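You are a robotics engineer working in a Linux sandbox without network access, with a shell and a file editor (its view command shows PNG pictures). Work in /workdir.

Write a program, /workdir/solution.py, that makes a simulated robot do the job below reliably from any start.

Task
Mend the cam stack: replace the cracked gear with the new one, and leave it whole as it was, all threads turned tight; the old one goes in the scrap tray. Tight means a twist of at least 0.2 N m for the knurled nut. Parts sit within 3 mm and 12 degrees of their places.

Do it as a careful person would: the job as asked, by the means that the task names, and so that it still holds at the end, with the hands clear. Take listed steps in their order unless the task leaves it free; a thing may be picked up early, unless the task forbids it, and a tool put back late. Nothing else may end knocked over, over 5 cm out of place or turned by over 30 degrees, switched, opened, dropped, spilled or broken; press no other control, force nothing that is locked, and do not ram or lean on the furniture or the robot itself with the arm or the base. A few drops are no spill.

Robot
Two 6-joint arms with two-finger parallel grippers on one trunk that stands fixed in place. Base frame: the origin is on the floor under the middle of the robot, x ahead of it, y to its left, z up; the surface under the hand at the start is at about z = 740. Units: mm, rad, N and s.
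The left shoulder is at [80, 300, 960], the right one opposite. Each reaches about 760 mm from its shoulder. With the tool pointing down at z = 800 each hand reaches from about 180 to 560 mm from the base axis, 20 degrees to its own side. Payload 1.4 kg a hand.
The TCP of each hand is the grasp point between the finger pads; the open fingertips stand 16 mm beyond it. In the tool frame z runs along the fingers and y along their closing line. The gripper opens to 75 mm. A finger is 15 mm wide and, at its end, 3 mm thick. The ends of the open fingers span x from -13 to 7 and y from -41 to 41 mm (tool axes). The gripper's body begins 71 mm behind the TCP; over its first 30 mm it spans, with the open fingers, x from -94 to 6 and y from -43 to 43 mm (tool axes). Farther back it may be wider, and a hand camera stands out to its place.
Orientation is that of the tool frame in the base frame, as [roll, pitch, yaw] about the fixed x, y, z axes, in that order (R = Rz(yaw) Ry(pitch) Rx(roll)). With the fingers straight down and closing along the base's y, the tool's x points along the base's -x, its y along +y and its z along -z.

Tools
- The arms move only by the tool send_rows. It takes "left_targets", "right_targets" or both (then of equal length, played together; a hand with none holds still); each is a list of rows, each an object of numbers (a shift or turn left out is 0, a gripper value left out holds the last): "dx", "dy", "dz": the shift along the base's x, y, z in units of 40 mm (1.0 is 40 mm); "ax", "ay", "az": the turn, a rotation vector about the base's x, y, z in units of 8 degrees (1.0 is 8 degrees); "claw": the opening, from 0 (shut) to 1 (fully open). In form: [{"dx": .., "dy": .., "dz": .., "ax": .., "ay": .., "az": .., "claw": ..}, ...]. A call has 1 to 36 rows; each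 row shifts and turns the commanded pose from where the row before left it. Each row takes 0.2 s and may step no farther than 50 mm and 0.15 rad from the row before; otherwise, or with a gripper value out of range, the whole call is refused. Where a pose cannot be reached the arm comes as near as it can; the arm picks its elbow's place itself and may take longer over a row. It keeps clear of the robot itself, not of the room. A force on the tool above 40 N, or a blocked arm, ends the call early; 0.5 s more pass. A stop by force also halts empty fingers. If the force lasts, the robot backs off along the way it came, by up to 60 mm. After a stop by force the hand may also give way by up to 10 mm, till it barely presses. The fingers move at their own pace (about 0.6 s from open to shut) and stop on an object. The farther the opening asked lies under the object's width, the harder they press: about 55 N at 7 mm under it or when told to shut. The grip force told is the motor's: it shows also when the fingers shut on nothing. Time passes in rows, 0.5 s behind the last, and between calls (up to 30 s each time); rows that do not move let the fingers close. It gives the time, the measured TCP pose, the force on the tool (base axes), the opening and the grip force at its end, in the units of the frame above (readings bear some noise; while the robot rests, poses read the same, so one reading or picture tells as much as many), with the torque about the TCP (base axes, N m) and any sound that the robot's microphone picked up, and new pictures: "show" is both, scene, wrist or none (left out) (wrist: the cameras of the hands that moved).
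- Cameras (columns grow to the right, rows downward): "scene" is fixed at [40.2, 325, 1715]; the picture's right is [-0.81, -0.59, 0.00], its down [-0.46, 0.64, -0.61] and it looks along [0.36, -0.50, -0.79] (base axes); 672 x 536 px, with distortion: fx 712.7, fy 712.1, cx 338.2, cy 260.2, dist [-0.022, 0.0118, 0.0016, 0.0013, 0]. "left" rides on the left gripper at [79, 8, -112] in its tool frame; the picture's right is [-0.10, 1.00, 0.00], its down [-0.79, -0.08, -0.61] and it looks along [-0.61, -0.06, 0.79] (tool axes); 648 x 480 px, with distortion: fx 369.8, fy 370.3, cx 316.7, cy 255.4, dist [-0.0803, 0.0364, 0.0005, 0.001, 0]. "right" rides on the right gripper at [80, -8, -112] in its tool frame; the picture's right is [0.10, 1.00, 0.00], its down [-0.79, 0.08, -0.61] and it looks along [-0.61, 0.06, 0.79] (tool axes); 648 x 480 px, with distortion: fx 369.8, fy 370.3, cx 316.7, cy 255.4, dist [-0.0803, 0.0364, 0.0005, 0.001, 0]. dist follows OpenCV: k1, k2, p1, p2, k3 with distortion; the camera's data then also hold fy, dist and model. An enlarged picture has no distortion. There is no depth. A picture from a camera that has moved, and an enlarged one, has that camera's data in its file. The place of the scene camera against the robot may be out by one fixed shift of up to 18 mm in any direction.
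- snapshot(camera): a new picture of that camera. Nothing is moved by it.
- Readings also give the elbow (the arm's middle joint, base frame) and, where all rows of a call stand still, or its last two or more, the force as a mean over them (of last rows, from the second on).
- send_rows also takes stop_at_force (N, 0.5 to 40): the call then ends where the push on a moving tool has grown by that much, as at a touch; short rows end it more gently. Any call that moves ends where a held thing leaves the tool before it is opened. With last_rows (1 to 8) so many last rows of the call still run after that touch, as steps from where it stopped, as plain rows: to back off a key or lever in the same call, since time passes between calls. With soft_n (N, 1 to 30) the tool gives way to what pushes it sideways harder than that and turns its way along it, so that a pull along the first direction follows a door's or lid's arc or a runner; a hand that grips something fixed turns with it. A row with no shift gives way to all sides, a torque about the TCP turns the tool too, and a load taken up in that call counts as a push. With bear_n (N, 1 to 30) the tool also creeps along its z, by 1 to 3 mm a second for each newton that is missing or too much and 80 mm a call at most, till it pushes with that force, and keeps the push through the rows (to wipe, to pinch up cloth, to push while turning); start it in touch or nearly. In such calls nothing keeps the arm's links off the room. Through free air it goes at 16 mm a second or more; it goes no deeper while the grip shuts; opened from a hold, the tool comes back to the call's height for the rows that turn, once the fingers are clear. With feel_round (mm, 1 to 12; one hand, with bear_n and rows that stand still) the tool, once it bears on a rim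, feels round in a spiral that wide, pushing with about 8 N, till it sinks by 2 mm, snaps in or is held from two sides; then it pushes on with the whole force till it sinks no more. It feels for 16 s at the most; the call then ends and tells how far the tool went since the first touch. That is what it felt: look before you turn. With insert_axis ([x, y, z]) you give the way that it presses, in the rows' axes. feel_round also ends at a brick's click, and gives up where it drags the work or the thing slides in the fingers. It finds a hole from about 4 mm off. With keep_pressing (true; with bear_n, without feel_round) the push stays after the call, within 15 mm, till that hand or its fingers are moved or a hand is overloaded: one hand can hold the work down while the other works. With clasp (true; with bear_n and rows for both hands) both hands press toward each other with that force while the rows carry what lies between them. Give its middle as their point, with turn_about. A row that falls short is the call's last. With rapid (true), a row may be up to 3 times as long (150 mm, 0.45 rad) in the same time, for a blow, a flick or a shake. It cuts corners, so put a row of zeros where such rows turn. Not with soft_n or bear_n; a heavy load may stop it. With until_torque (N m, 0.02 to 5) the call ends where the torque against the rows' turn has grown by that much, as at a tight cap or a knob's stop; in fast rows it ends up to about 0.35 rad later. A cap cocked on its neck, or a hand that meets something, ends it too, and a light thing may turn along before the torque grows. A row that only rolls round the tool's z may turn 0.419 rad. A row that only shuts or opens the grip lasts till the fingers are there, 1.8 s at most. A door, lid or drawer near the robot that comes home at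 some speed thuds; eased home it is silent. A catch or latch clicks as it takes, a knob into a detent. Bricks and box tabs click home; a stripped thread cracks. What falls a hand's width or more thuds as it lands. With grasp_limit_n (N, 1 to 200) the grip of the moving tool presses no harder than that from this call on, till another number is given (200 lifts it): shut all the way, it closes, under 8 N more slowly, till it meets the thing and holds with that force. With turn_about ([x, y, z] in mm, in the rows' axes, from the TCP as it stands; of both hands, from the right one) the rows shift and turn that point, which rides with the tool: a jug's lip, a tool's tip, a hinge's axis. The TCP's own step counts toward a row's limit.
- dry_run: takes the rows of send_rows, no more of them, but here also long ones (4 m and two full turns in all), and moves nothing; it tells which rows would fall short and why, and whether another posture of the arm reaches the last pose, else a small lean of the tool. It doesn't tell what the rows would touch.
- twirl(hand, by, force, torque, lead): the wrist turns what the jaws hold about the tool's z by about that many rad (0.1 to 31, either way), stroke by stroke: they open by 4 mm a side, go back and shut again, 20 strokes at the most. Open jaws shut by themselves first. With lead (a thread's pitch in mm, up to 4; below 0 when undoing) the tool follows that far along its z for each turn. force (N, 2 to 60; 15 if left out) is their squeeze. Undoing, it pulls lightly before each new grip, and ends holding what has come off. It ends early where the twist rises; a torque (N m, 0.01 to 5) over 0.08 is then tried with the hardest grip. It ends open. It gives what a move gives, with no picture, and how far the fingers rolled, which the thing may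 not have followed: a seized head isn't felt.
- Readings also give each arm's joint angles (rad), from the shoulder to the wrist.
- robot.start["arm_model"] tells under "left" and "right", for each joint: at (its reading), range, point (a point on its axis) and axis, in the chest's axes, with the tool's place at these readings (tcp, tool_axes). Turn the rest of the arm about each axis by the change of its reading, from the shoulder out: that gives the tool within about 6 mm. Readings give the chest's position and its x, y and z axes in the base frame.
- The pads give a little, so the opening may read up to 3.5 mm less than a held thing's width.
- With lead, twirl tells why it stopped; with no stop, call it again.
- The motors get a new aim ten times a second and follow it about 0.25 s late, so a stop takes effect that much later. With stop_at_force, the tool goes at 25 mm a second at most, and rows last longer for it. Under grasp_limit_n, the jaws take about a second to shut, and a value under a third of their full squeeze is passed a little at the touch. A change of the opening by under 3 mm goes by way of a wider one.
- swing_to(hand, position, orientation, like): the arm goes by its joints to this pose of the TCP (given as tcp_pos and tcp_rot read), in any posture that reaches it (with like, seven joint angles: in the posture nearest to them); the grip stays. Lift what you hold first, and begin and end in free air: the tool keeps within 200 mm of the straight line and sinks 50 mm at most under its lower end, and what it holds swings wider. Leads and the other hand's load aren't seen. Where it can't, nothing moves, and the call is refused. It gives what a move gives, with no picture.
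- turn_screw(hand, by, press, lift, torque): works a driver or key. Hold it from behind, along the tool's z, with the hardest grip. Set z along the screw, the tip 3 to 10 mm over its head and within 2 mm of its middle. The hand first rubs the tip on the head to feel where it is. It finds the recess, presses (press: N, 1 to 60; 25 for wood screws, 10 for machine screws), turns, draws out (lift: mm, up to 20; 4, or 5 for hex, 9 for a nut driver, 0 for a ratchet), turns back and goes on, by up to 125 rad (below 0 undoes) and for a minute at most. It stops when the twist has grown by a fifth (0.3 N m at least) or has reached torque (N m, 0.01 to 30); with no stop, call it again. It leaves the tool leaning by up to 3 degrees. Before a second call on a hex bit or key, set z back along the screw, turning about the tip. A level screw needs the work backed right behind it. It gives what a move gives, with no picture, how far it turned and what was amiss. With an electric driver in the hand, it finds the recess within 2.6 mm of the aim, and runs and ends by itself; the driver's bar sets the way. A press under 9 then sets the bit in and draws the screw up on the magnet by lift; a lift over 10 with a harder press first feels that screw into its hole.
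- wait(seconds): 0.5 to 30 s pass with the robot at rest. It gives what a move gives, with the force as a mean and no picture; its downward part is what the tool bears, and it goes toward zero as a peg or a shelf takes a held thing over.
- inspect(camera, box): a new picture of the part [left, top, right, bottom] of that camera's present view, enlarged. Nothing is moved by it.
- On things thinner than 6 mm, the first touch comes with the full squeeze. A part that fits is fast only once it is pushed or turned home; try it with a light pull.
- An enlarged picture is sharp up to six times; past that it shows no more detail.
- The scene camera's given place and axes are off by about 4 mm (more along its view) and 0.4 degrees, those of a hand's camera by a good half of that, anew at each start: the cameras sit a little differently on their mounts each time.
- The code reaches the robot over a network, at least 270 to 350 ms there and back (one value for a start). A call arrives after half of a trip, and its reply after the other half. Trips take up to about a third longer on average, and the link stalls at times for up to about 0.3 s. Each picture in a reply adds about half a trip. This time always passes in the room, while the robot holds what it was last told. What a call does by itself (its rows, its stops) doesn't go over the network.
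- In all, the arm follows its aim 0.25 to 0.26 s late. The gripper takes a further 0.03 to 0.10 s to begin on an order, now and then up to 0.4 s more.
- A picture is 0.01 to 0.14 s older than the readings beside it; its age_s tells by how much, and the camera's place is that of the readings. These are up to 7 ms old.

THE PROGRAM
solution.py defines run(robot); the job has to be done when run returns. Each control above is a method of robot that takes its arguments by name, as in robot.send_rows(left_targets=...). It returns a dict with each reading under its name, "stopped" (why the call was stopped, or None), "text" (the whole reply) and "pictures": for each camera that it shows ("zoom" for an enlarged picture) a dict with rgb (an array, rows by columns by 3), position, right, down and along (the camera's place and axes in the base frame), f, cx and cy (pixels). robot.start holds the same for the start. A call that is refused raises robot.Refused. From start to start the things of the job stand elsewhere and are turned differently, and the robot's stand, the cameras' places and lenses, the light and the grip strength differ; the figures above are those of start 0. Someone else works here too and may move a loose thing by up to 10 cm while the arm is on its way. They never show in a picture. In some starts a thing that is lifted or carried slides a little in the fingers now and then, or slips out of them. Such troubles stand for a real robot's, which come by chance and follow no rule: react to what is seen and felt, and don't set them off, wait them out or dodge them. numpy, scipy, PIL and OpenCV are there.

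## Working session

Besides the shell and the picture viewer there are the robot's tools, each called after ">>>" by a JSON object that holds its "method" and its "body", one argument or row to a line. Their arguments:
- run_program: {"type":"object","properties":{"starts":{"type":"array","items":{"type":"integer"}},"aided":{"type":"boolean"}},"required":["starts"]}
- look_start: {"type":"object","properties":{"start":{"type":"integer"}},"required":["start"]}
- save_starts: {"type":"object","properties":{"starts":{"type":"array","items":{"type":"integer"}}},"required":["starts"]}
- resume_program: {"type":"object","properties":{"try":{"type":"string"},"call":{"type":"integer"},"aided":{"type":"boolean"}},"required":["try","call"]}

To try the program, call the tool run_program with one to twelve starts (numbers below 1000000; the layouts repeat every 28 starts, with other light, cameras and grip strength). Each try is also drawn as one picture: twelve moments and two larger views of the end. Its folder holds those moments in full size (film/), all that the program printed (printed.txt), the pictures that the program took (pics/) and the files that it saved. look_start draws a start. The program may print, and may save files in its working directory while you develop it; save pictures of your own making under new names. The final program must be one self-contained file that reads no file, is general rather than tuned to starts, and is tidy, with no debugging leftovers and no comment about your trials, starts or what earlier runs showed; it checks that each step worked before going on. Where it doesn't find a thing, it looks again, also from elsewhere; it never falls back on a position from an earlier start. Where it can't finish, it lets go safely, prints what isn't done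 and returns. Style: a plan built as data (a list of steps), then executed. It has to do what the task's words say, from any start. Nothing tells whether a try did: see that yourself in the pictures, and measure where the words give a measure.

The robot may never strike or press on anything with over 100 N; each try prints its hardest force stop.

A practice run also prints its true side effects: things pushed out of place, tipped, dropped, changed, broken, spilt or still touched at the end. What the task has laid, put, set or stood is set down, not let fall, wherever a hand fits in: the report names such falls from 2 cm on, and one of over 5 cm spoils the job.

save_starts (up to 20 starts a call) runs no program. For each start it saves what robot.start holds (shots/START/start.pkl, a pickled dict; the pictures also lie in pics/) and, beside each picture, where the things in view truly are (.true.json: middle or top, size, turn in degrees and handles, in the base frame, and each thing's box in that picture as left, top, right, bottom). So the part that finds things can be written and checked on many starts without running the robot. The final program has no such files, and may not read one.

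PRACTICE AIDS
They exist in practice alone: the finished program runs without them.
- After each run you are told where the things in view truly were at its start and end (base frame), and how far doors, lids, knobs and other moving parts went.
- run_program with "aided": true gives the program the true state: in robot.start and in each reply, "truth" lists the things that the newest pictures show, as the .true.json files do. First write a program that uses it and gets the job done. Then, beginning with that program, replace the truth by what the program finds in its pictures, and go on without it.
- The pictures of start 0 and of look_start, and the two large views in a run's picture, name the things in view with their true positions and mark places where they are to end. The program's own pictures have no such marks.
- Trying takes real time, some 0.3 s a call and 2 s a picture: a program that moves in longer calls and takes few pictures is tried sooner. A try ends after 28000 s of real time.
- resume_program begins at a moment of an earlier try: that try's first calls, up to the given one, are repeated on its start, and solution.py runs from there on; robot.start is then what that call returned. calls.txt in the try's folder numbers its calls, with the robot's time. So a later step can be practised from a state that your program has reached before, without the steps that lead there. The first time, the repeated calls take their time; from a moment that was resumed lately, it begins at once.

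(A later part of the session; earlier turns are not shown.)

>>> {"method": "run_program", "body": {
  "starts": [112,113,115,117,119,121,124,126,129,133,136,138],
  "aided": true
}}

```text
start 112: the program ran to its end; ended at 1093 s after 662 calls; force stops 0; side effects: none; picture: runs/031_start112/film.png
truly, at the start (base frame, mm): new gear middle [368.0, -72.0, 748.0], turned 138.0 degrees; pattern cam middle [464.0, -130.0, 795.0], turned -90.0 degrees; pattern cam middle [464.0, -131.0, 805.0], turned -90.0 degrees; pattern cam middle [464.0, -130.0, 815.0], turned -90.0 degrees; pattern cam middle [464.0, -130.0, 825.0], turned -90.0 degrees; pattern cam middle [464.0, -130.0, 835.0], turned -90.0 degrees; pattern cam middle [464.0, -131.0, 845.0], turned -90.0 degrees; pressure plate middle [464.0, -130.0, 854.0], turned -90.0 degrees; knurled nut middle [464.0, -130.0, 865.0], turned -90.0 degrees; cracked gear middle [464.0, -130.0, 782.0], turned -90.0 degrees; scrap top [488.0, 38.0, 744.0], turned -65.0 degrees; top end bell middle [449.0, 250.0, 764.0], turned -90.0 degrees; thick washer middle [419.0, 143.0, 744.0], turned -90.0 degrees; thick washer middle [474.0, 143.0, 744.0], turned -90.0 degrees; thumb nut middle [549.0, 310.0, 747.0], turned -90.0 degrees; thumb nut middle [549.0, 250.0, 747.0], turned -90.0 degrees
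truly, at the end (base frame, mm): new gear middle [464.0, -130.0, 782.0], turned -89.0 degrees; pattern cam middle [465.0, -130.0, 795.0], turned -90.0 degrees; pattern cam middle [464.0, -131.0, 805.0], turned -91.0 degrees; pattern cam middle [464.0, -130.0, 815.0], turned -91.0 degrees; pattern cam middle [464.0, -130.0, 825.0], turned -90.0 degrees; pattern cam middle [464.0, -130.0, 835.0], turned -97.0 degrees; pattern cam middle [464.0, -131.0, 845.0], turned -90.0 degrees; pressure plate middle [464.0, -130.0, 854.0], turned -81.0 degrees; knurled nut middle [464.0, -130.0, 865.0], turned -103.0 degrees; cracked gear middle [487.0, 36.0, 752.0], turned -89.0 degrees; scrap top [488.0, 38.0, 744.0], turned -65.0 degrees; top end bell middle [449.0, 250.0, 764.0], turned -90.0 degrees; scrap tray middle [488.0, 38.0, 751.0], turned -65.0 degrees; thick washer middle [419.0, 143.0, 744.0], turned -90.0 degrees; thumb nut middle [549.0, 310.0, 747.0], turned -90.0 degrees; studded end bell middle [424.0, 565.0, 800.0], turned -90.0 degrees
set cam 6 aside: the fingers came to the wrong height on the orange cam
TIGHT -103 -81 -90 -97 -90 -91 -91 -90 -89 xyz 0,0,865 0,0,854 0,-1,845 0,0,835
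CHECK False 0.2 -103 -81 -90 -97 -90 -91 -91 -90 -89 xyz 0,0,865 0,0,854 0,-1,845 0,0,835
The cam stack is mended.
END t 1093 wall 1701

start 113: the program ran to its end; ended at 1036 s after 642 calls; force stops 0; side effects: none; picture: runs/031_start113/film.png
truly, at the start (base frame, mm): new gear middle [535.0, -254.0, 748.0], turned -25.0 degrees; pattern cam middle [464.0, -130.0, 795.0], turned -90.0 degrees; pattern cam middle [464.0, -131.0, 805.0], turned -90.0 degrees; pattern cam middle [464.0, -130.0, 815.0], turned -90.0 degrees; pattern cam middle [464.0, -130.0, 825.0], turned -90.0 degrees; pattern cam middle [464.0, -130.0, 835.0], turned -90.0 degrees; pattern cam middle [464.0, -131.0, 845.0], turned -90.0 degrees; pressure plate middle [464.0, -130.0, 854.0], turned -90.0 degrees; knurled nut middle [464.0, -130.0, 865.0], turned -90.0 degrees; cracked gear middle [464.0, -130.0, 782.0], turned -90.0 degrees; scrap top [427.0, 23.0, 744.0], turned -14.0 degrees; top end bell middle [449.0, 250.0, 764.0], turned -90.0 degrees; thick washer middle [419.0, 143.0, 744.0], turned -90.0 degrees; thick washer middle [474.0, 143.0, 744.0], turned -90.0 degrees; thumb nut middle [549.0, 310.0, 747.0], turned -90.0 degrees; thumb nut middle [549.0, 250.0, 747.0], turned -90.0 degrees
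truly, at the end (base frame, mm): new gear middle [464.0, -130.0, 782.0], turned -91.0 degrees; pattern cam middle [465.0, -131.0, 795.0], turned -90.0 degrees; pattern cam middle [464.0, -131.0, 805.0], turned -90.0 degrees; pattern cam middle [464.0, -130.0, 815.0], turned -90.0 degrees; pattern cam middle [464.0, -130.0, 825.0], turned -90.0 degrees; pattern cam middle [464.0, -130.0, 835.0], turned -90.0 degrees; pattern cam middle [464.0, -131.0, 845.0], turned -90.0 degrees; pressure plate middle [464.0, -130.0, 854.0], turned -79.0 degrees; knurled nut middle [464.0, -130.0, 865.0], turned -104.0 degrees; cracked gear middle [428.0, 26.0, 752.0], turned -44.0 degrees; scrap top [427.0, 23.0, 744.0], turned -14.0 degrees; scrap tray middle [427.0, 23.0, 751.0], turned -14.0 degrees; top end bell middle [449.0, 250.0, 764.0], turned -90.0 degrees; thick washer middle [419.0, 143.0, 744.0], turned -90.0 degrees; thumb nut middle [549.0, 310.0, 747.0], turned -90.0 degrees; studded end bell middle [424.0, 565.0, 800.0], turned -90.0 degrees
TIGHT -104 -79 -90 -90 -90 -90 -90 -90 -91 xyz 0,0,865 0,0,854 0,-1,845 0,0,835
CHECK False -0.0 -104 -79 -90 -90 -90 -90 -90 -90 -91 xyz 0,0,865 0,0,854 0,-1,845 0,0,835
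The cam stack is mended.
END t 1036 wall 1744

start 115: the program ran to its end; ended at 1075 s after 694 calls; force stops 0; side effects: none; picture: runs/031_start115/film.png
truly, at the start (base frame, mm): new gear middle [351.0, -78.0, 748.0], turned 30.0 degrees; pattern cam middle [464.0, -80.0, 795.0], turned -90.0 degrees; pattern cam middle [464.0, -81.0, 805.0], turned -90.0 degrees; pattern cam middle [464.0, -80.0, 815.0], turned -90.0 degrees; pattern cam middle [464.0, -80.0, 825.0], turned -90.0 degrees; pattern cam middle [464.0, -80.0, 835.0], turned -90.0 degrees; pattern cam middle [464.0, -81.0, 845.0], turned -90.0 degrees; pressure plate middle [464.0, -80.0, 854.0], turned -90.0 degrees; knurled nut middle [464.0, -80.0, 865.0], turned -90.0 degrees; cracked gear middle [464.0, -80.0, 782.0], turned -90.0 degrees; scrap top [520.0, 93.0, 744.0], turned 103.0 degrees; top end bell middle [449.0, 300.0, 764.0], turned -90.0 degrees; thick washer middle [419.0, 193.0, 744.0], turned -90.0 degrees; thick washer middle [474.0, 193.0, 744.0], turned -90.0 degrees; thumb nut middle [549.0, 300.0, 747.0], turned -90.0 degrees; brush cartridge middle [549.0, 240.0, 750.0], turned -90.0 degrees
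truly, at the end (base frame, mm): new gear middle [464.0, -80.0, 782.0], turned -90.0 degrees; pattern cam middle [464.0, -81.0, 795.0], turned -90.0 degrees; pattern cam middle [464.0, -81.0, 805.0], turned -90.0 degrees; pattern cam middle [464.0, -80.0, 815.0], turned -90.0 degrees; pattern cam middle [464.0, -80.0, 825.0], turned -90.0 degrees; pattern cam middle [464.0, -80.0, 835.0], turned -90.0 degrees; pattern cam middle [464.0, -81.0, 845.0], turned -90.0 degrees; pressure plate middle [464.0, -80.0, 854.0], turned -80.0 degrees; knurled nut middle [464.0, -80.0, 865.0], turned -118.0 degrees; cracked gear middle [522.0, 92.0, 752.0], turned -88.0 degrees; scrap top [521.0, 93.0, 744.0], turned 103.0 degrees; top end bell middle [449.0, 300.0, 764.0], turned -90.0 degrees; thick washer middle [419.0, 193.0, 744.0], turned -90.0 degrees; thick washer middle [474.0, 193.0, 744.0], turned -90.0 degrees; scrap tray middle [521.0, 93.0, 751.0], turned 103.0 degrees; thumb nut middle [549.0, 360.0, 747.0], turned -90.0 degrees
TIGHT -118 -80 -90 -90 -90 -90 -90 -90 -90 xyz 0,0,865 0,0,854 0,-1,845 0,0,835
CHECK False -0.2 -118 -80 -90 -90 -90 -90 -90 -90 -90 xyz 0,0,865 0,0,854 0,-1,845 0,0,835
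The cam stack is mended.
END t 1075 wall 1681

start 117: the program ran to its end; ended at 1093 s after 677 calls; force stops 0; side effects: none; picture: runs/031_start117/film.png
truly, at the start (base frame, mm): new gear middle [316.0, 49.0, 748.0], turned 124.0 degrees; pattern cam middle [464.0, -80.0, 795.0], turned -90.0 degrees; pattern cam middle [464.0, -81.0, 805.0], turned -90.0 degrees; pattern cam middle [464.0, -80.0, 815.0], turned -90.0 degrees; pattern cam middle [464.0, -80.0, 825.0], turned -90.0 degrees; pattern cam middle [464.0, -80.0, 835.0], turned -90.0 degrees; pattern cam middle [464.0, -81.0, 845.0], turned -90.0 degrees; pressure plate middle [464.0, -80.0, 854.0], turned -90.0 degrees; knurled nut middle [464.0, -80.0, 865.0], turned -90.0 degrees; cracked gear middle [464.0, -80.0, 782.0], turned -90.0 degrees; scrap top [532.0, 90.0, 744.0], turned -116.0 degrees; top end bell middle [449.0, 300.0, 764.0], turned -90.0 degrees; thick washer middle [419.0, 193.0, 744.0], turned -90.0 degrees; thick washer middle [474.0, 193.0, 744.0], turned -90.0 degrees; thumb nut middle [549.0, 300.0, 747.0], turned -90.0 degrees; brush cartridge middle [549.0, 240.0, 750.0], turned -90.0 degrees
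truly, at the end (base frame, mm): new gear middle [464.0, -80.0, 782.0], turned -91.0 degrees; pattern cam middle [464.0, -81.0, 795.0], turned -91.0 degrees; pattern cam middle [464.0, -82.0, 805.0], turned -91.0 degrees; pattern cam middle [464.0, -80.0, 815.0], turned -91.0 degrees; pattern cam middle [464.0, -80.0, 825.0], turned -90.0 degrees; pattern cam middle [464.0, -80.0, 835.0], turned -91.0 degrees; pattern cam middle [464.0, -81.0, 845.0], turned -90.0 degrees; pressure plate middle [464.0, -80.0, 854.0], turned -89.0 degrees; knurled nut middle [464.0, -80.0, 865.0], turned 1.0 degrees; cracked gear middle [534.0, 88.0, 752.0], turned -90.0 degrees; scrap top [532.0, 90.0, 744.0], turned -116.0 degrees; top end bell middle [449.0, 300.0, 764.0], turned -90.0 degrees; thick washer middle [419.0, 193.0, 744.0], turned -90.0 degrees; thick washer middle [474.0, 193.0, 744.0], turned -90.0 degrees; scrap tray middle [532.0, 90.0, 751.0], turned -116.0 degrees; thumb nut middle [549.0, 360.0, 747.0], turned -90.0 degrees
TIGHT 0 -89 -91 -91 -90 -91 -91 -91 -91 xyz 0,0,865 0,0,854 0,-1,845 0,0,835
FORCED 1 -89 -90 -91 -90 -91 -91 -91 -91 xyz 0,0,865 0,0,854 0,-1,845 0,0,835
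TIGHT 1 -89 -90 -91 -90 -91 -91 -91 -91 xyz 0,0,865 0,0,854 0,-1,845 0,0,835
CHECK False -0.6 1 -89 -90 -91 -90 -91 -91 -91 -91 xyz 0,0,865 0,0,854 0,-1,845 0,0,835
The cam stack is mended.
END t 1093 wall 1685

start 119: the program ran to its end; ended at 1078 s after 653 calls; force stops 0; side effects: none; picture: runs/031_start119/film.png
truly, at the start (base frame, mm): new gear middle [343.0, -22.0, 748.0], turned -28.0 degrees; pattern cam middle [464.0, -80.0, 795.0], turned -90.0 degrees; pattern cam middle [464.0, -81.0, 805.0], turned -90.0 degrees; pattern cam middle [464.0, -80.0, 815.0], turned -90.0 degrees; pattern cam middle [464.0, -80.0, 825.0], turned -90.0 degrees; pattern cam middle [464.0, -80.0, 835.0], turned -90.0 degrees; pattern cam middle [464.0, -81.0, 845.0], turned -90.0 degrees; pressure plate middle [464.0, -80.0, 854.0], turned -90.0 degrees; knurled nut middle [464.0, -80.0, 865.0], turned -90.0 degrees; cracked gear middle [464.0, -80.0, 782.0], turned -90.0 degrees; scrap top [611.0, 47.0, 744.0], turned -60.0 degrees; top end bell middle [449.0, 300.0, 764.0], turned -90.0 degrees; thick washer middle [419.0, 193.0, 744.0], turned -90.0 degrees; thick washer middle [474.0, 193.0, 744.0], turned -90.0 degrees; thumb nut middle [549.0, 300.0, 747.0], turned -90.0 degrees; brush cartridge middle [549.0, 240.0, 750.0], turned -90.0 degrees
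truly, at the end (base frame, mm): new gear middle [464.0, -80.0, 782.0], turned -90.0 degrees; pattern cam middle [465.0, -80.0, 795.0], turned -90.0 degrees; pattern cam middle [465.0, -81.0, 805.0], turned -90.0 degrees; pattern cam middle [464.0, -80.0, 815.0], turned -90.0 degrees; pattern cam middle [464.0, -80.0, 825.0], turned -90.0 degrees; pattern cam middle [464.0, -80.0, 835.0], turned -90.0 degrees; pattern cam middle [464.0, -81.0, 845.0], turned -90.0 degrees; pressure plate middle [464.0, -80.0, 854.0], turned -79.0 degrees; knurled nut middle [464.0, -80.0, 865.0], turned -114.0 degrees; cracked gear middle [614.0, 48.0, 752.0], turned -74.0 degrees; scrap top [611.0, 47.0, 744.0], turned -60.0 degrees; top end bell middle [449.0, 300.0, 764.0], turned -90.0 degrees; thick washer middle [419.0, 193.0, 744.0], turned -90.0 degrees; thick washer middle [474.0, 193.0, 744.0], turned -90.0 degrees; thumb nut middle [549.0, 360.0, 747.0], turned -90.0 degrees; thumb nut middle [549.0, 300.0, 747.0], turned -90.0 degrees
set cam 4 aside: the green cam slipped from the fingers
set cam 4 aside: the fingers came to the wrong height on the green cam
set cam 3 aside: the fingers came to the wrong height on the yellow cam
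TIGHT -116 -79 -90 -90 -90 -90 -90 -90 -90 xyz 0,0,865 0,0,854 0,-1,845 0,0,835
FORCED -114 -79 -90 -90 -90 -90 -90 -90 -90 xyz 0,0,865 0,0,854 0,-1,845 0,0,835
TIGHT -114 -79 -90 -90 -90 -90 -90 -90 -90 xyz 0,0,865 0,0,854 0,-1,845 0,0,835
CHECK False 0.4 -114 -79 -90 -90 -90 -90 -90 -90 -90 xyz 0,0,865 0,0,854 0,-1,845 0,0,835
The cam stack is mended.
END t 1078 wall 1695

start 121: the program ran to its end; ended at 997 s after 616 calls; force stops 0; side effects: none; picture: runs/031_start121/film.png
truly, at the start (base frame, mm): new gear middle [354.0, -99.0, 748.0], turned -135.0 degrees; pattern cam middle [464.0, -80.0, 795.0], turned -90.0 degrees; pattern cam middle [464.0, -81.0, 805.0], turned -90.0 degrees; pattern cam middle [464.0, -80.0, 815.0], turned -90.0 degrees; pattern cam middle [464.0, -80.0, 825.0], turned -90.0 degrees; pattern cam middle [464.0, -80.0, 835.0], turned -90.0 degrees; pattern cam middle [464.0, -81.0, 845.0], turned -90.0 degrees; pressure plate middle [464.0, -80.0, 854.0], turned -90.0 degrees; knurled nut middle [464.0, -80.0, 865.0], turned -90.0 degrees; cracked gear middle [464.0, -80.0, 782.0], turned -90.0 degrees; scrap top [537.0, 78.0, 744.0], turned 179.0 degrees; top end bell middle [449.0, 300.0, 764.0], turned -90.0 degrees; thick washer middle [419.0, 193.0, 744.0], turned -90.0 degrees; thick washer middle [474.0, 193.0, 744.0], turned -90.0 degrees; thumb nut middle [549.0, 300.0, 747.0], turned -90.0 degrees; brush cartridge middle [549.0, 240.0, 750.0], turned -90.0 degrees
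truly, at the end (base frame, mm): new gear middle [464.0, -80.0, 782.0], turned -90.0 degrees; pattern cam middle [464.0, -81.0, 795.0], turned -90.0 degrees; pattern cam middle [464.0, -82.0, 805.0], turned -90.0 degrees; pattern cam middle [464.0, -80.0, 815.0], turned -90.0 degrees; pattern cam middle [464.0, -80.0, 825.0], turned -90.0 degrees; pattern cam middle [464.0, -80.0, 835.0], turned -91.0 degrees; pattern cam middle [464.0, -80.0, 845.0], turned -90.0 degrees; pressure plate middle [464.0, -80.0, 854.0], turned -81.0 degrees; knurled nut middle [464.0, -80.0, 865.0], turned -114.0 degrees; cracked gear middle [540.0, 79.0, 752.0], turned -89.0 degrees; scrap top [537.0, 78.0, 744.0], turned 179.0 degrees; top end bell middle [449.0, 300.0, 764.0], turned -90.0 degrees; thick washer middle [419.0, 193.0, 744.0], turned -90.0 degrees; thick washer middle [474.0, 193.0, 744.0], turned -90.0 degrees; scrap tray middle [537.0, 78.0, 751.0], turned 179.0 degrees; thumb nut middle [549.0, 360.0, 747.0], turned -90.0 degrees
TIGHT -114 -81 -90 -91 -90 -90 -90 -90 -90 xyz 0,0,865 0,0,854 0,0,845 0,0,835
CHECK False -0.3 -114 -81 -90 -91 -90 -90 -90 -90 -90 xyz 0,0,865 0,0,854 0,0,845 0,0,835
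The cam stack is mended.
END t 997 wall 1570

start 124: the program ran to its end; ended at 1062 s after 666 calls; force stops 0; side effects: none; picture: runs/031_start124/film.png
truly, at the start (base frame, mm): new gear middle [318.0, -33.0, 748.0], turned -77.0 degrees; pattern cam middle [464.0, -80.0, 795.0], turned -90.0 degrees; pattern cam middle [464.0, -81.0, 805.0], turned -90.0 degrees; pattern cam middle [464.0, -80.0, 815.0], turned -90.0 degrees; pattern cam middle [464.0, -80.0, 825.0], turned -90.0 degrees; pattern cam middle [464.0, -80.0, 835.0], turned -90.0 degrees; pattern cam middle [464.0, -81.0, 845.0], turned -90.0 degrees; pressure plate middle [464.0, -80.0, 854.0], turned -90.0 degrees; knurled nut middle [464.0, -80.0, 865.0], turned -90.0 degrees; cracked gear middle [464.0, -80.0, 782.0], turned -90.0 degrees; scrap top [391.0, 100.0, 744.0], turned -24.0 degrees; top end bell middle [449.0, 300.0, 764.0], turned -90.0 degrees; thick washer middle [419.0, 193.0, 744.0], turned -90.0 degrees; thick washer middle [474.0, 193.0, 744.0], turned -90.0 degrees; scrap tray middle [391.0, 100.0, 751.0], turned -24.0 degrees; thumb nut middle [549.0, 300.0, 747.0], turned -90.0 degrees
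truly, at the end (base frame, mm): new gear middle [464.0, -80.0, 782.0], turned -90.0 degrees; pattern cam middle [464.0, -81.0, 795.0], turned -90.0 degrees; pattern cam middle [464.0, -82.0, 805.0], turned -91.0 degrees; pattern cam middle [464.0, -80.0, 815.0], turned -90.0 degrees; pattern cam middle [464.0, -80.0, 825.0], turned -90.0 degrees; pattern cam middle [464.0, -80.0, 835.0], turned -90.0 degrees; pattern cam middle [464.0, -81.0, 845.0], turned -90.0 degrees; pressure plate middle [464.0, -80.0, 854.0], turned -77.0 degrees; knurled nut middle [464.0, -80.0, 865.0], turned -115.0 degrees; cracked gear middle [392.0, 99.0, 752.0], turned -44.0 degrees; scrap top [391.0, 100.0, 744.0], turned -24.0 degrees; top end bell middle [449.0, 300.0, 764.0], turned -90.0 degrees; scrap tray middle [391.0, 100.0, 751.0], turned -24.0 degrees; thick washer middle [419.0, 193.0, 744.0], turned -90.0 degrees; thick washer middle [474.0, 193.0, 744.0], turned -90.0 degrees; thumb nut middle [549.0, 360.0, 747.0], turned -90.0 degrees
set cam 6 aside: the fingers came to the wrong height on the orange cam
TIGHT -115 -77 -90 -90 -90 -90 -91 -90 -90 xyz 0,0,865 0,0,854 0,-1,845 0,0,835
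CHECK False -0.5 -115 -77 -90 -90 -90 -90 -91 -90 -90 xyz 0,0,865 0,0,854 0,-1,845 0,0,835
The cam stack is mended.
END t 1062 wall 1642

start 126: the program ran to its end; ended at 1035 s after 628 calls; force stops 0; side effects: none; picture: runs/031_start126/film.png
truly, at the start (base frame, mm): new gear middle [374.0, -29.0, 748.0], turned 50.0 degrees; pattern cam middle [464.0, -80.0, 795.0], turned -90.0 degrees; pattern cam middle [464.0, -81.0, 805.0], turned -90.0 degrees; pattern cam middle [464.0, -80.0, 815.0], turned -90.0 degrees; pattern cam middle [464.0, -80.0, 825.0], turned -90.0 degrees; pattern cam middle [464.0, -80.0, 835.0], turned -90.0 degrees; pattern cam middle [464.0, -81.0, 845.0], turned -90.0 degrees; pressure plate middle [464.0, -80.0, 854.0], turned -90.0 degrees; knurled nut middle [464.0, -80.0, 865.0], turned -90.0 degrees; cracked gear middle [464.0, -80.0, 782.0], turned -90.0 degrees; scrap top [543.0, 38.0, 744.0], turned -124.0 degrees; top end bell middle [449.0, 300.0, 764.0], turned -90.0 degrees; thick washer middle [419.0, 193.0, 744.0], turned -90.0 degrees; thick washer middle [474.0, 193.0, 744.0], turned -90.0 degrees; thumb nut middle [549.0, 300.0, 747.0], turned -90.0 degrees; brush cartridge middle [549.0, 240.0, 750.0], turned -90.0 degrees
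truly, at the end (base frame, mm): new gear middle [464.0, -80.0, 782.0], turned -89.0 degrees; pattern cam middle [464.0, -80.0, 795.0], turned -90.0 degrees; pattern cam middle [464.0, -82.0, 805.0], turned -90.0 degrees; pattern cam middle [464.0, -80.0, 815.0], turned -90.0 degrees; pattern cam middle [464.0, -80.0, 825.0], turned -90.0 degrees; pattern cam middle [464.0, -80.0, 835.0], turned -90.0 degrees; pattern cam middle [464.0, -81.0, 845.0], turned -90.0 degrees; pressure plate middle [464.0, -80.0, 854.0], turned -81.0 degrees; knurled nut middle [464.0, -80.0, 865.0], turned -71.0 degrees; cracked gear middle [542.0, 37.0, 752.0], turned -104.0 degrees; scrap top [543.0, 38.0, 744.0], turned -124.0 degrees; top end bell middle [449.0, 300.0, 764.0], turned -90.0 degrees; thick washer middle [419.0, 193.0, 744.0], turned -90.0 degrees; scrap tray middle [543.0, 38.0, 751.0], turned -124.0 degrees; thick washer middle [474.0, 193.0, 744.0], turned -90.0 degrees; thumb nut middle [549.0, 360.0, 747.0], turned -90.0 degrees
fit cam 1: the red cam slipped from the fingers
TIGHT -71 -81 -90 -90 -90 -90 -90 -90 -89 xyz 0,0,865 0,0,854 0,-1,845 0,0,835
CHECK False 0.3 -71 -81 -90 -90 -90 -90 -90 -90 -89 xyz 0,0,865 0,0,854 0,-1,845 0,0,835
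The cam stack is mended.
END t 1035 wall 1544

start 129: the program ran to its end; ended at 1098 s after 661 calls; force stops 0; side effects: none; picture: runs/031_start129/film.png
truly, at the start (base frame, mm): new gear middle [541.0, -148.0, 748.0], turned 40.0 degrees; pattern cam middle [464.0, -80.0, 795.0], turned -90.0 degrees; pattern cam middle [464.0, -81.0, 805.0], turned -90.0 degrees; pattern cam middle [464.0, -80.0, 815.0], turned -90.0 degrees; pattern cam middle [464.0, -80.0, 825.0], turned -90.0 degrees; pattern cam middle [464.0, -80.0, 835.0], turned -90.0 degrees; pattern cam middle [464.0, -81.0, 845.0], turned -90.0 degrees; pressure plate middle [464.0, -80.0, 854.0], turned -90.0 degrees; knurled nut middle [464.0, -80.0, 865.0], turned -90.0 degrees; cracked gear middle [464.0, -80.0, 782.0], turned -90.0 degrees; scrap top [479.0, 96.0, 744.0], turned -173.0 degrees; top end bell middle [449.0, 300.0, 764.0], turned -90.0 degrees; thick washer middle [419.0, 193.0, 744.0], turned -90.0 degrees; thick washer middle [474.0, 193.0, 744.0], turned -90.0 degrees; thumb nut middle [549.0, 300.0, 747.0], turned -90.0 degrees; brush cartridge middle [549.0, 240.0, 750.0], turned -90.0 degrees
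truly, at the end (base frame, mm): new gear middle [464.0, -80.0, 782.0], turned -90.0 degrees; pattern cam middle [464.0, -80.0, 795.0], turned -90.0 degrees; pattern cam middle [464.0, -82.0, 805.0], turned -90.0 degrees; pattern cam middle [464.0, -79.0, 815.0], turned -90.0 degrees; pattern cam middle [464.0, -80.0, 825.0], turned -90.0 degrees; pattern cam middle [464.0, -80.0, 835.0], turned -90.0 degrees; pattern cam middle [464.0, -81.0, 845.0], turned -90.0 degrees; pressure plate middle [464.0, -80.0, 854.0], turned -80.0 degrees; knurled nut middle [464.0, -80.0, 865.0], turned -72.0 degrees; cracked gear middle [482.0, 95.0, 752.0], turned -88.0 degrees; scrap top [479.0, 96.0, 744.0], turned -173.0 degrees; top end bell middle [449.0, 300.0, 764.0], turned -90.0 degrees; thick washer middle [419.0, 193.0, 744.0], turned -90.0 degrees; scrap tray middle [479.0, 96.0, 751.0], turned -173.0 degrees; thick washer middle [474.0, 193.0, 744.0], turned -90.0 degrees; thumb nut middle [549.0, 360.0, 747.0], turned -90.0 degrees
TIGHT -72 -80 -90 -90 -90 -90 -90 -90 -90 xyz 0,0,865 0,0,854 0,-1,845 0,0,835
CHECK False -0.0 -72 -80 -90 -90 -90 -90 -90 -90 -90 xyz 0,0,865 0,0,854 0,-1,845 0,0,835
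The cam stack is mended.
END t 1098 wall 1671

start 133: the program ran to its end; ended at 1001 s after 604 calls; force stops 0; side effects: none; picture: runs/031_start133/film.png
truly, at the start (base frame, mm): new gear middle [449.0, 26.0, 748.0], turned -45.0 degrees; pattern cam middle [464.0, -80.0, 795.0], turned -90.0 degrees; pattern cam middle [464.0, -81.0, 805.0], turned -90.0 degrees; pattern cam middle [464.0, -80.0, 815.0], turned -90.0 degrees; pattern cam middle [464.0, -80.0, 825.0], turned -90.0 degrees; pattern cam middle [464.0, -80.0, 835.0], turned -90.0 degrees; pattern cam middle [464.0, -81.0, 845.0], turned -90.0 degrees; pressure plate middle [464.0, -80.0, 854.0], turned -90.0 degrees; knurled nut middle [464.0, -80.0, 865.0], turned -90.0 degrees; cracked gear middle [464.0, -80.0, 782.0], turned -90.0 degrees; scrap top [570.0, 69.0, 744.0], turned -88.0 degrees; top end bell middle [449.0, 300.0, 764.0], turned -90.0 degrees; thick washer middle [419.0, 193.0, 744.0], turned -90.0 degrees; thick washer middle [474.0, 193.0, 744.0], turned -90.0 degrees; thumb nut middle [549.0, 300.0, 747.0], turned -90.0 degrees; brush cartridge middle [549.0, 240.0, 750.0], turned -90.0 degrees
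truly, at the end (base frame, mm): new gear middle [464.0, -80.0, 782.0], turned -90.0 degrees; pattern cam middle [465.0, -80.0, 795.0], turned -90.0 degrees; pattern cam middle [464.0, -82.0, 805.0], turned -91.0 degrees; pattern cam middle [464.0, -80.0, 815.0], turned -90.0 degrees; pattern cam middle [464.0, -80.0, 825.0], turned -90.0 degrees; pattern cam middle [464.0, -80.0, 835.0], turned -90.0 degrees; pattern cam middle [464.0, -81.0, 845.0], turned -90.0 degrees; pressure plate middle [464.0, -80.0, 854.0], turned -80.0 degrees; knurled nut middle [464.0, -80.0, 865.0], turned -110.0 degrees; cracked gear middle [570.0, 67.0, 752.0], turned -58.0 degrees; scrap top [570.0, 69.0, 744.0], turned -88.0 degrees; top end bell middle [449.0, 300.0, 764.0], turned -90.0 degrees; thick washer middle [419.0, 193.0, 744.0], turned -90.0 degrees; thick washer middle [474.0, 193.0, 744.0], turned -90.0 degrees; thumb nut middle [549.0, 360.0, 747.0], turned -90.0 degrees; thumb nut middle [549.0, 300.0, 747.0], turned -90.0 degrees
set cam 4 aside: the green cam slipped from the fingers
TIGHT -110 -80 -90 -90 -90 -90 -91 -90 -90 xyz 0,0,865 0,0,854 0,-1,845 0,0,835
CHECK False -0.1 -110 -80 -90 -90 -90 -90 -91 -90 -90 xyz 0,0,865 0,0,854 0,-1,845 0,0,835
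The cam stack is mended.
END t 1001 wall 1523

start 136: the program ran to its end; ended at 1164 s after 730 calls; force stops 0; side effects: none; picture: runs/031_start136/film.png
truly, at the start (base frame, mm): new gear middle [372.0, -95.0, 748.0], turned 99.0 degrees; pattern cam middle [464.0, -80.0, 795.0], turned -90.0 degrees; pattern cam middle [464.0, -81.0, 805.0], turned -90.0 degrees; pattern cam middle [464.0, -80.0, 815.0], turned -90.0 degrees; pattern cam middle [464.0, -80.0, 825.0], turned -90.0 degrees; pattern cam middle [464.0, -80.0, 835.0], turned -90.0 degrees; pattern cam middle [464.0, -81.0, 845.0], turned -90.0 degrees; pressure plate middle [464.0, -80.0, 854.0], turned -90.0 degrees; knurled nut middle [464.0, -80.0, 865.0], turned -90.0 degrees; cracked gear middle [464.0, -80.0, 782.0], turned -90.0 degrees; scrap top [489.0, 87.0, 744.0], turned -100.0 degrees; top end bell middle [449.0, 300.0, 764.0], turned -90.0 degrees; thick washer middle [419.0, 193.0, 744.0], turned -90.0 degrees; thick washer middle [474.0, 193.0, 744.0], turned -90.0 degrees; thumb nut middle [549.0, 300.0, 747.0], turned -90.0 degrees; brush cartridge middle [549.0, 240.0, 750.0], turned -90.0 degrees
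truly, at the end (base frame, mm): new gear middle [464.0, -80.0, 782.0], turned -90.0 degrees; pattern cam middle [464.0, -81.0, 795.0], turned -90.0 degrees; pattern cam middle [464.0, -82.0, 805.0], turned -90.0 degrees; pattern cam middle [464.0, -80.0, 815.0], turned -90.0 degrees; pattern cam middle [464.0, -81.0, 825.0], turned -90.0 degrees; pattern cam middle [464.0, -81.0, 835.0], turned -90.0 degrees; pattern cam middle [464.0, -81.0, 845.0], turned -90.0 degrees; pressure plate middle [464.0, -80.0, 854.0], turned -78.0 degrees; knurled nut middle [464.0, -80.0, 865.0], turned -159.0 degrees; cracked gear middle [490.0, 87.0, 752.0], turned -89.0 degrees; scrap top [489.0, 87.0, 744.0], turned -100.0 degrees; top end bell middle [449.0, 300.0, 764.0], turned -90.0 degrees; thick washer middle [419.0, 193.0, 744.0], turned -90.0 degrees; scrap tray middle [489.0, 87.0, 751.0], turned -100.0 degrees; thick washer middle [474.0, 193.0, 744.0], turned -90.0 degrees; thumb nut middle [549.0, 360.0, 747.0], turned -90.0 degrees
put the nut on: the knurled nut slipped from the fingers
TIGHT -160 -78 -90 -90 -90 -90 -90 -90 -90 xyz 0,0,865 0,0,854 0,-1,845 0,-1,835
FORCED -159 -78 -90 -90 -90 -90 -90 -90 -90 xyz 0,0,865 0,0,854 0,-1,845 0,-1,835
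!!!!! OUT OF REACH time: 1137.6
left_tcp_pos: [299.4, 340.3, 1030.9]
left_tcp_rot: [3.137, 0.0, 3.135]
left_ft_force: [0.0, 0.8, 0.1]
left_mean force: [0.15, -0.12, -0.06]
left_torque: [-0.01, -0.01, -0.01]
left_finger_gap: 74.9
left_grip_force: 0.1
left_joint angles: [-0.136, 0.07, 0.0, 1.55, 1.52, 1.576, -0.145]
lef
tighten the nut: right hand out of reach, approached as far as the arm can
TIGHT -159 -78 -90 -90 -90 -90 -90 -90 -90 xyz 0,0,865 0,0,854 0,-1,845 0,-1,835
CHECK False -0.0 -159 -78 -90 -90 -90 -90 -90 -90 -90 xyz 0,0,865 0,0,854 0,-1,845 0,-1,835
The cam stack is mended.
END t 1164 wall 1861

start 138: the program ran to its end; ended at 1060 s after 643 calls; force stops 0; side effects: none; picture: runs/031_start138/film.png
truly, at the start (base frame, mm): new gear middle [311.0, 22.0, 748.0], turned 58.0 degrees; pattern cam middle [464.0, -80.0, 795.0], turned -90.0 degrees; pattern cam middle [464.0, -81.0, 805.0], turned -90.0 degrees; pattern cam middle [464.0, -80.0, 815.0], turned -90.0 degrees; pattern cam middle [464.0, -80.0, 825.0], turned -90.0 degrees; pattern cam middle [464.0, -80.0, 835.0], turned -90.0 degrees; pattern cam middle [464.0, -81.0, 845.0], turned -90.0 degrees; pressure plate middle [464.0, -80.0, 854.0], turned -90.0 degrees; knurled nut middle [464.0, -80.0, 865.0], turned -90.0 degrees; cracked gear middle [464.0, -80.0, 782.0], turned -90.0 degrees; scrap top [509.0, 75.0, 744.0], turned -88.0 degrees; top end bell middle [449.0, 300.0, 764.0], turned -90.0 degrees; thick washer middle [419.0, 193.0, 744.0], turned -90.0 degrees; thick washer middle [474.0, 193.0, 744.0], turned -90.0 degrees; thumb nut middle [549.0, 300.0, 747.0], turned -90.0 degrees; brush cartridge middle [549.0, 240.0, 750.0], turned -90.0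 degrees
truly, at the end (base frame, mm): new gear middle [464.0, -80.0, 782.0], turned -90.0 degrees; pattern cam middle [465.0, -80.0, 795.0], turned -90.0 degrees; pattern cam middle [464.0, -81.0, 805.0], turned -90.0 degrees; pattern cam middle [464.0, -80.0, 815.0], turned -90.0 degrees; pattern cam middle [464.0, -80.0, 825.0], turned -90.0 degrees; pattern cam middle [464.0, -80.0, 835.0], turned -90.0 degrees; pattern cam middle [464.0, -81.0, 845.0], turned -90.0 degrees; pressure plate middle [464.0, -80.0, 854.0], turned -86.0 degrees; knurled nut middle [464.0, -80.0, 865.0], turned -65.0 degrees; cracked gear middle [509.0, 74.0, 752.0], turned -88.0 degrees; scrap top [509.0, 75.0, 744.0], turned -88.0 degrees; top end bell middle [449.0, 300.0, 764.0], turned -90.0 degrees; thick washer middle [419.0, 193.0, 744.0], turned -90.0 degrees; scrap tray middle [509.0, 75.0, 751.0], turned -88.0 degrees; thick washer middle [474.0, 193.0, 744.0], turned -90.0 degrees; thumb nut middle [549.0, 360.0, 747.0], turned -90.0 degrees
TIGHT -65 -86 -90 -90 -90 -90 -90 -90 -90 xyz 0,0,865 0,0,854 0,-1,845 0,0,835
FORCED -64 -85 -90 -90 -90 -90 -90 -90 -90 xyz 0,0,865 0,0,854 0,-1,845 0,0,835
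TIGHT -65 -86 -90 -90 -90 -90 -90 -90 -90 xyz 0,0,865 0,0,854 0,-1,845 0,0,835
CHECK False -0.1 -65 -86 -90 -90 -90 -90 -90 -90 -90 xyz 0,0,865 0,0,854 0,-1,845 0,0,835
The cam stack is mended.
END t 1059 wall 1688
```

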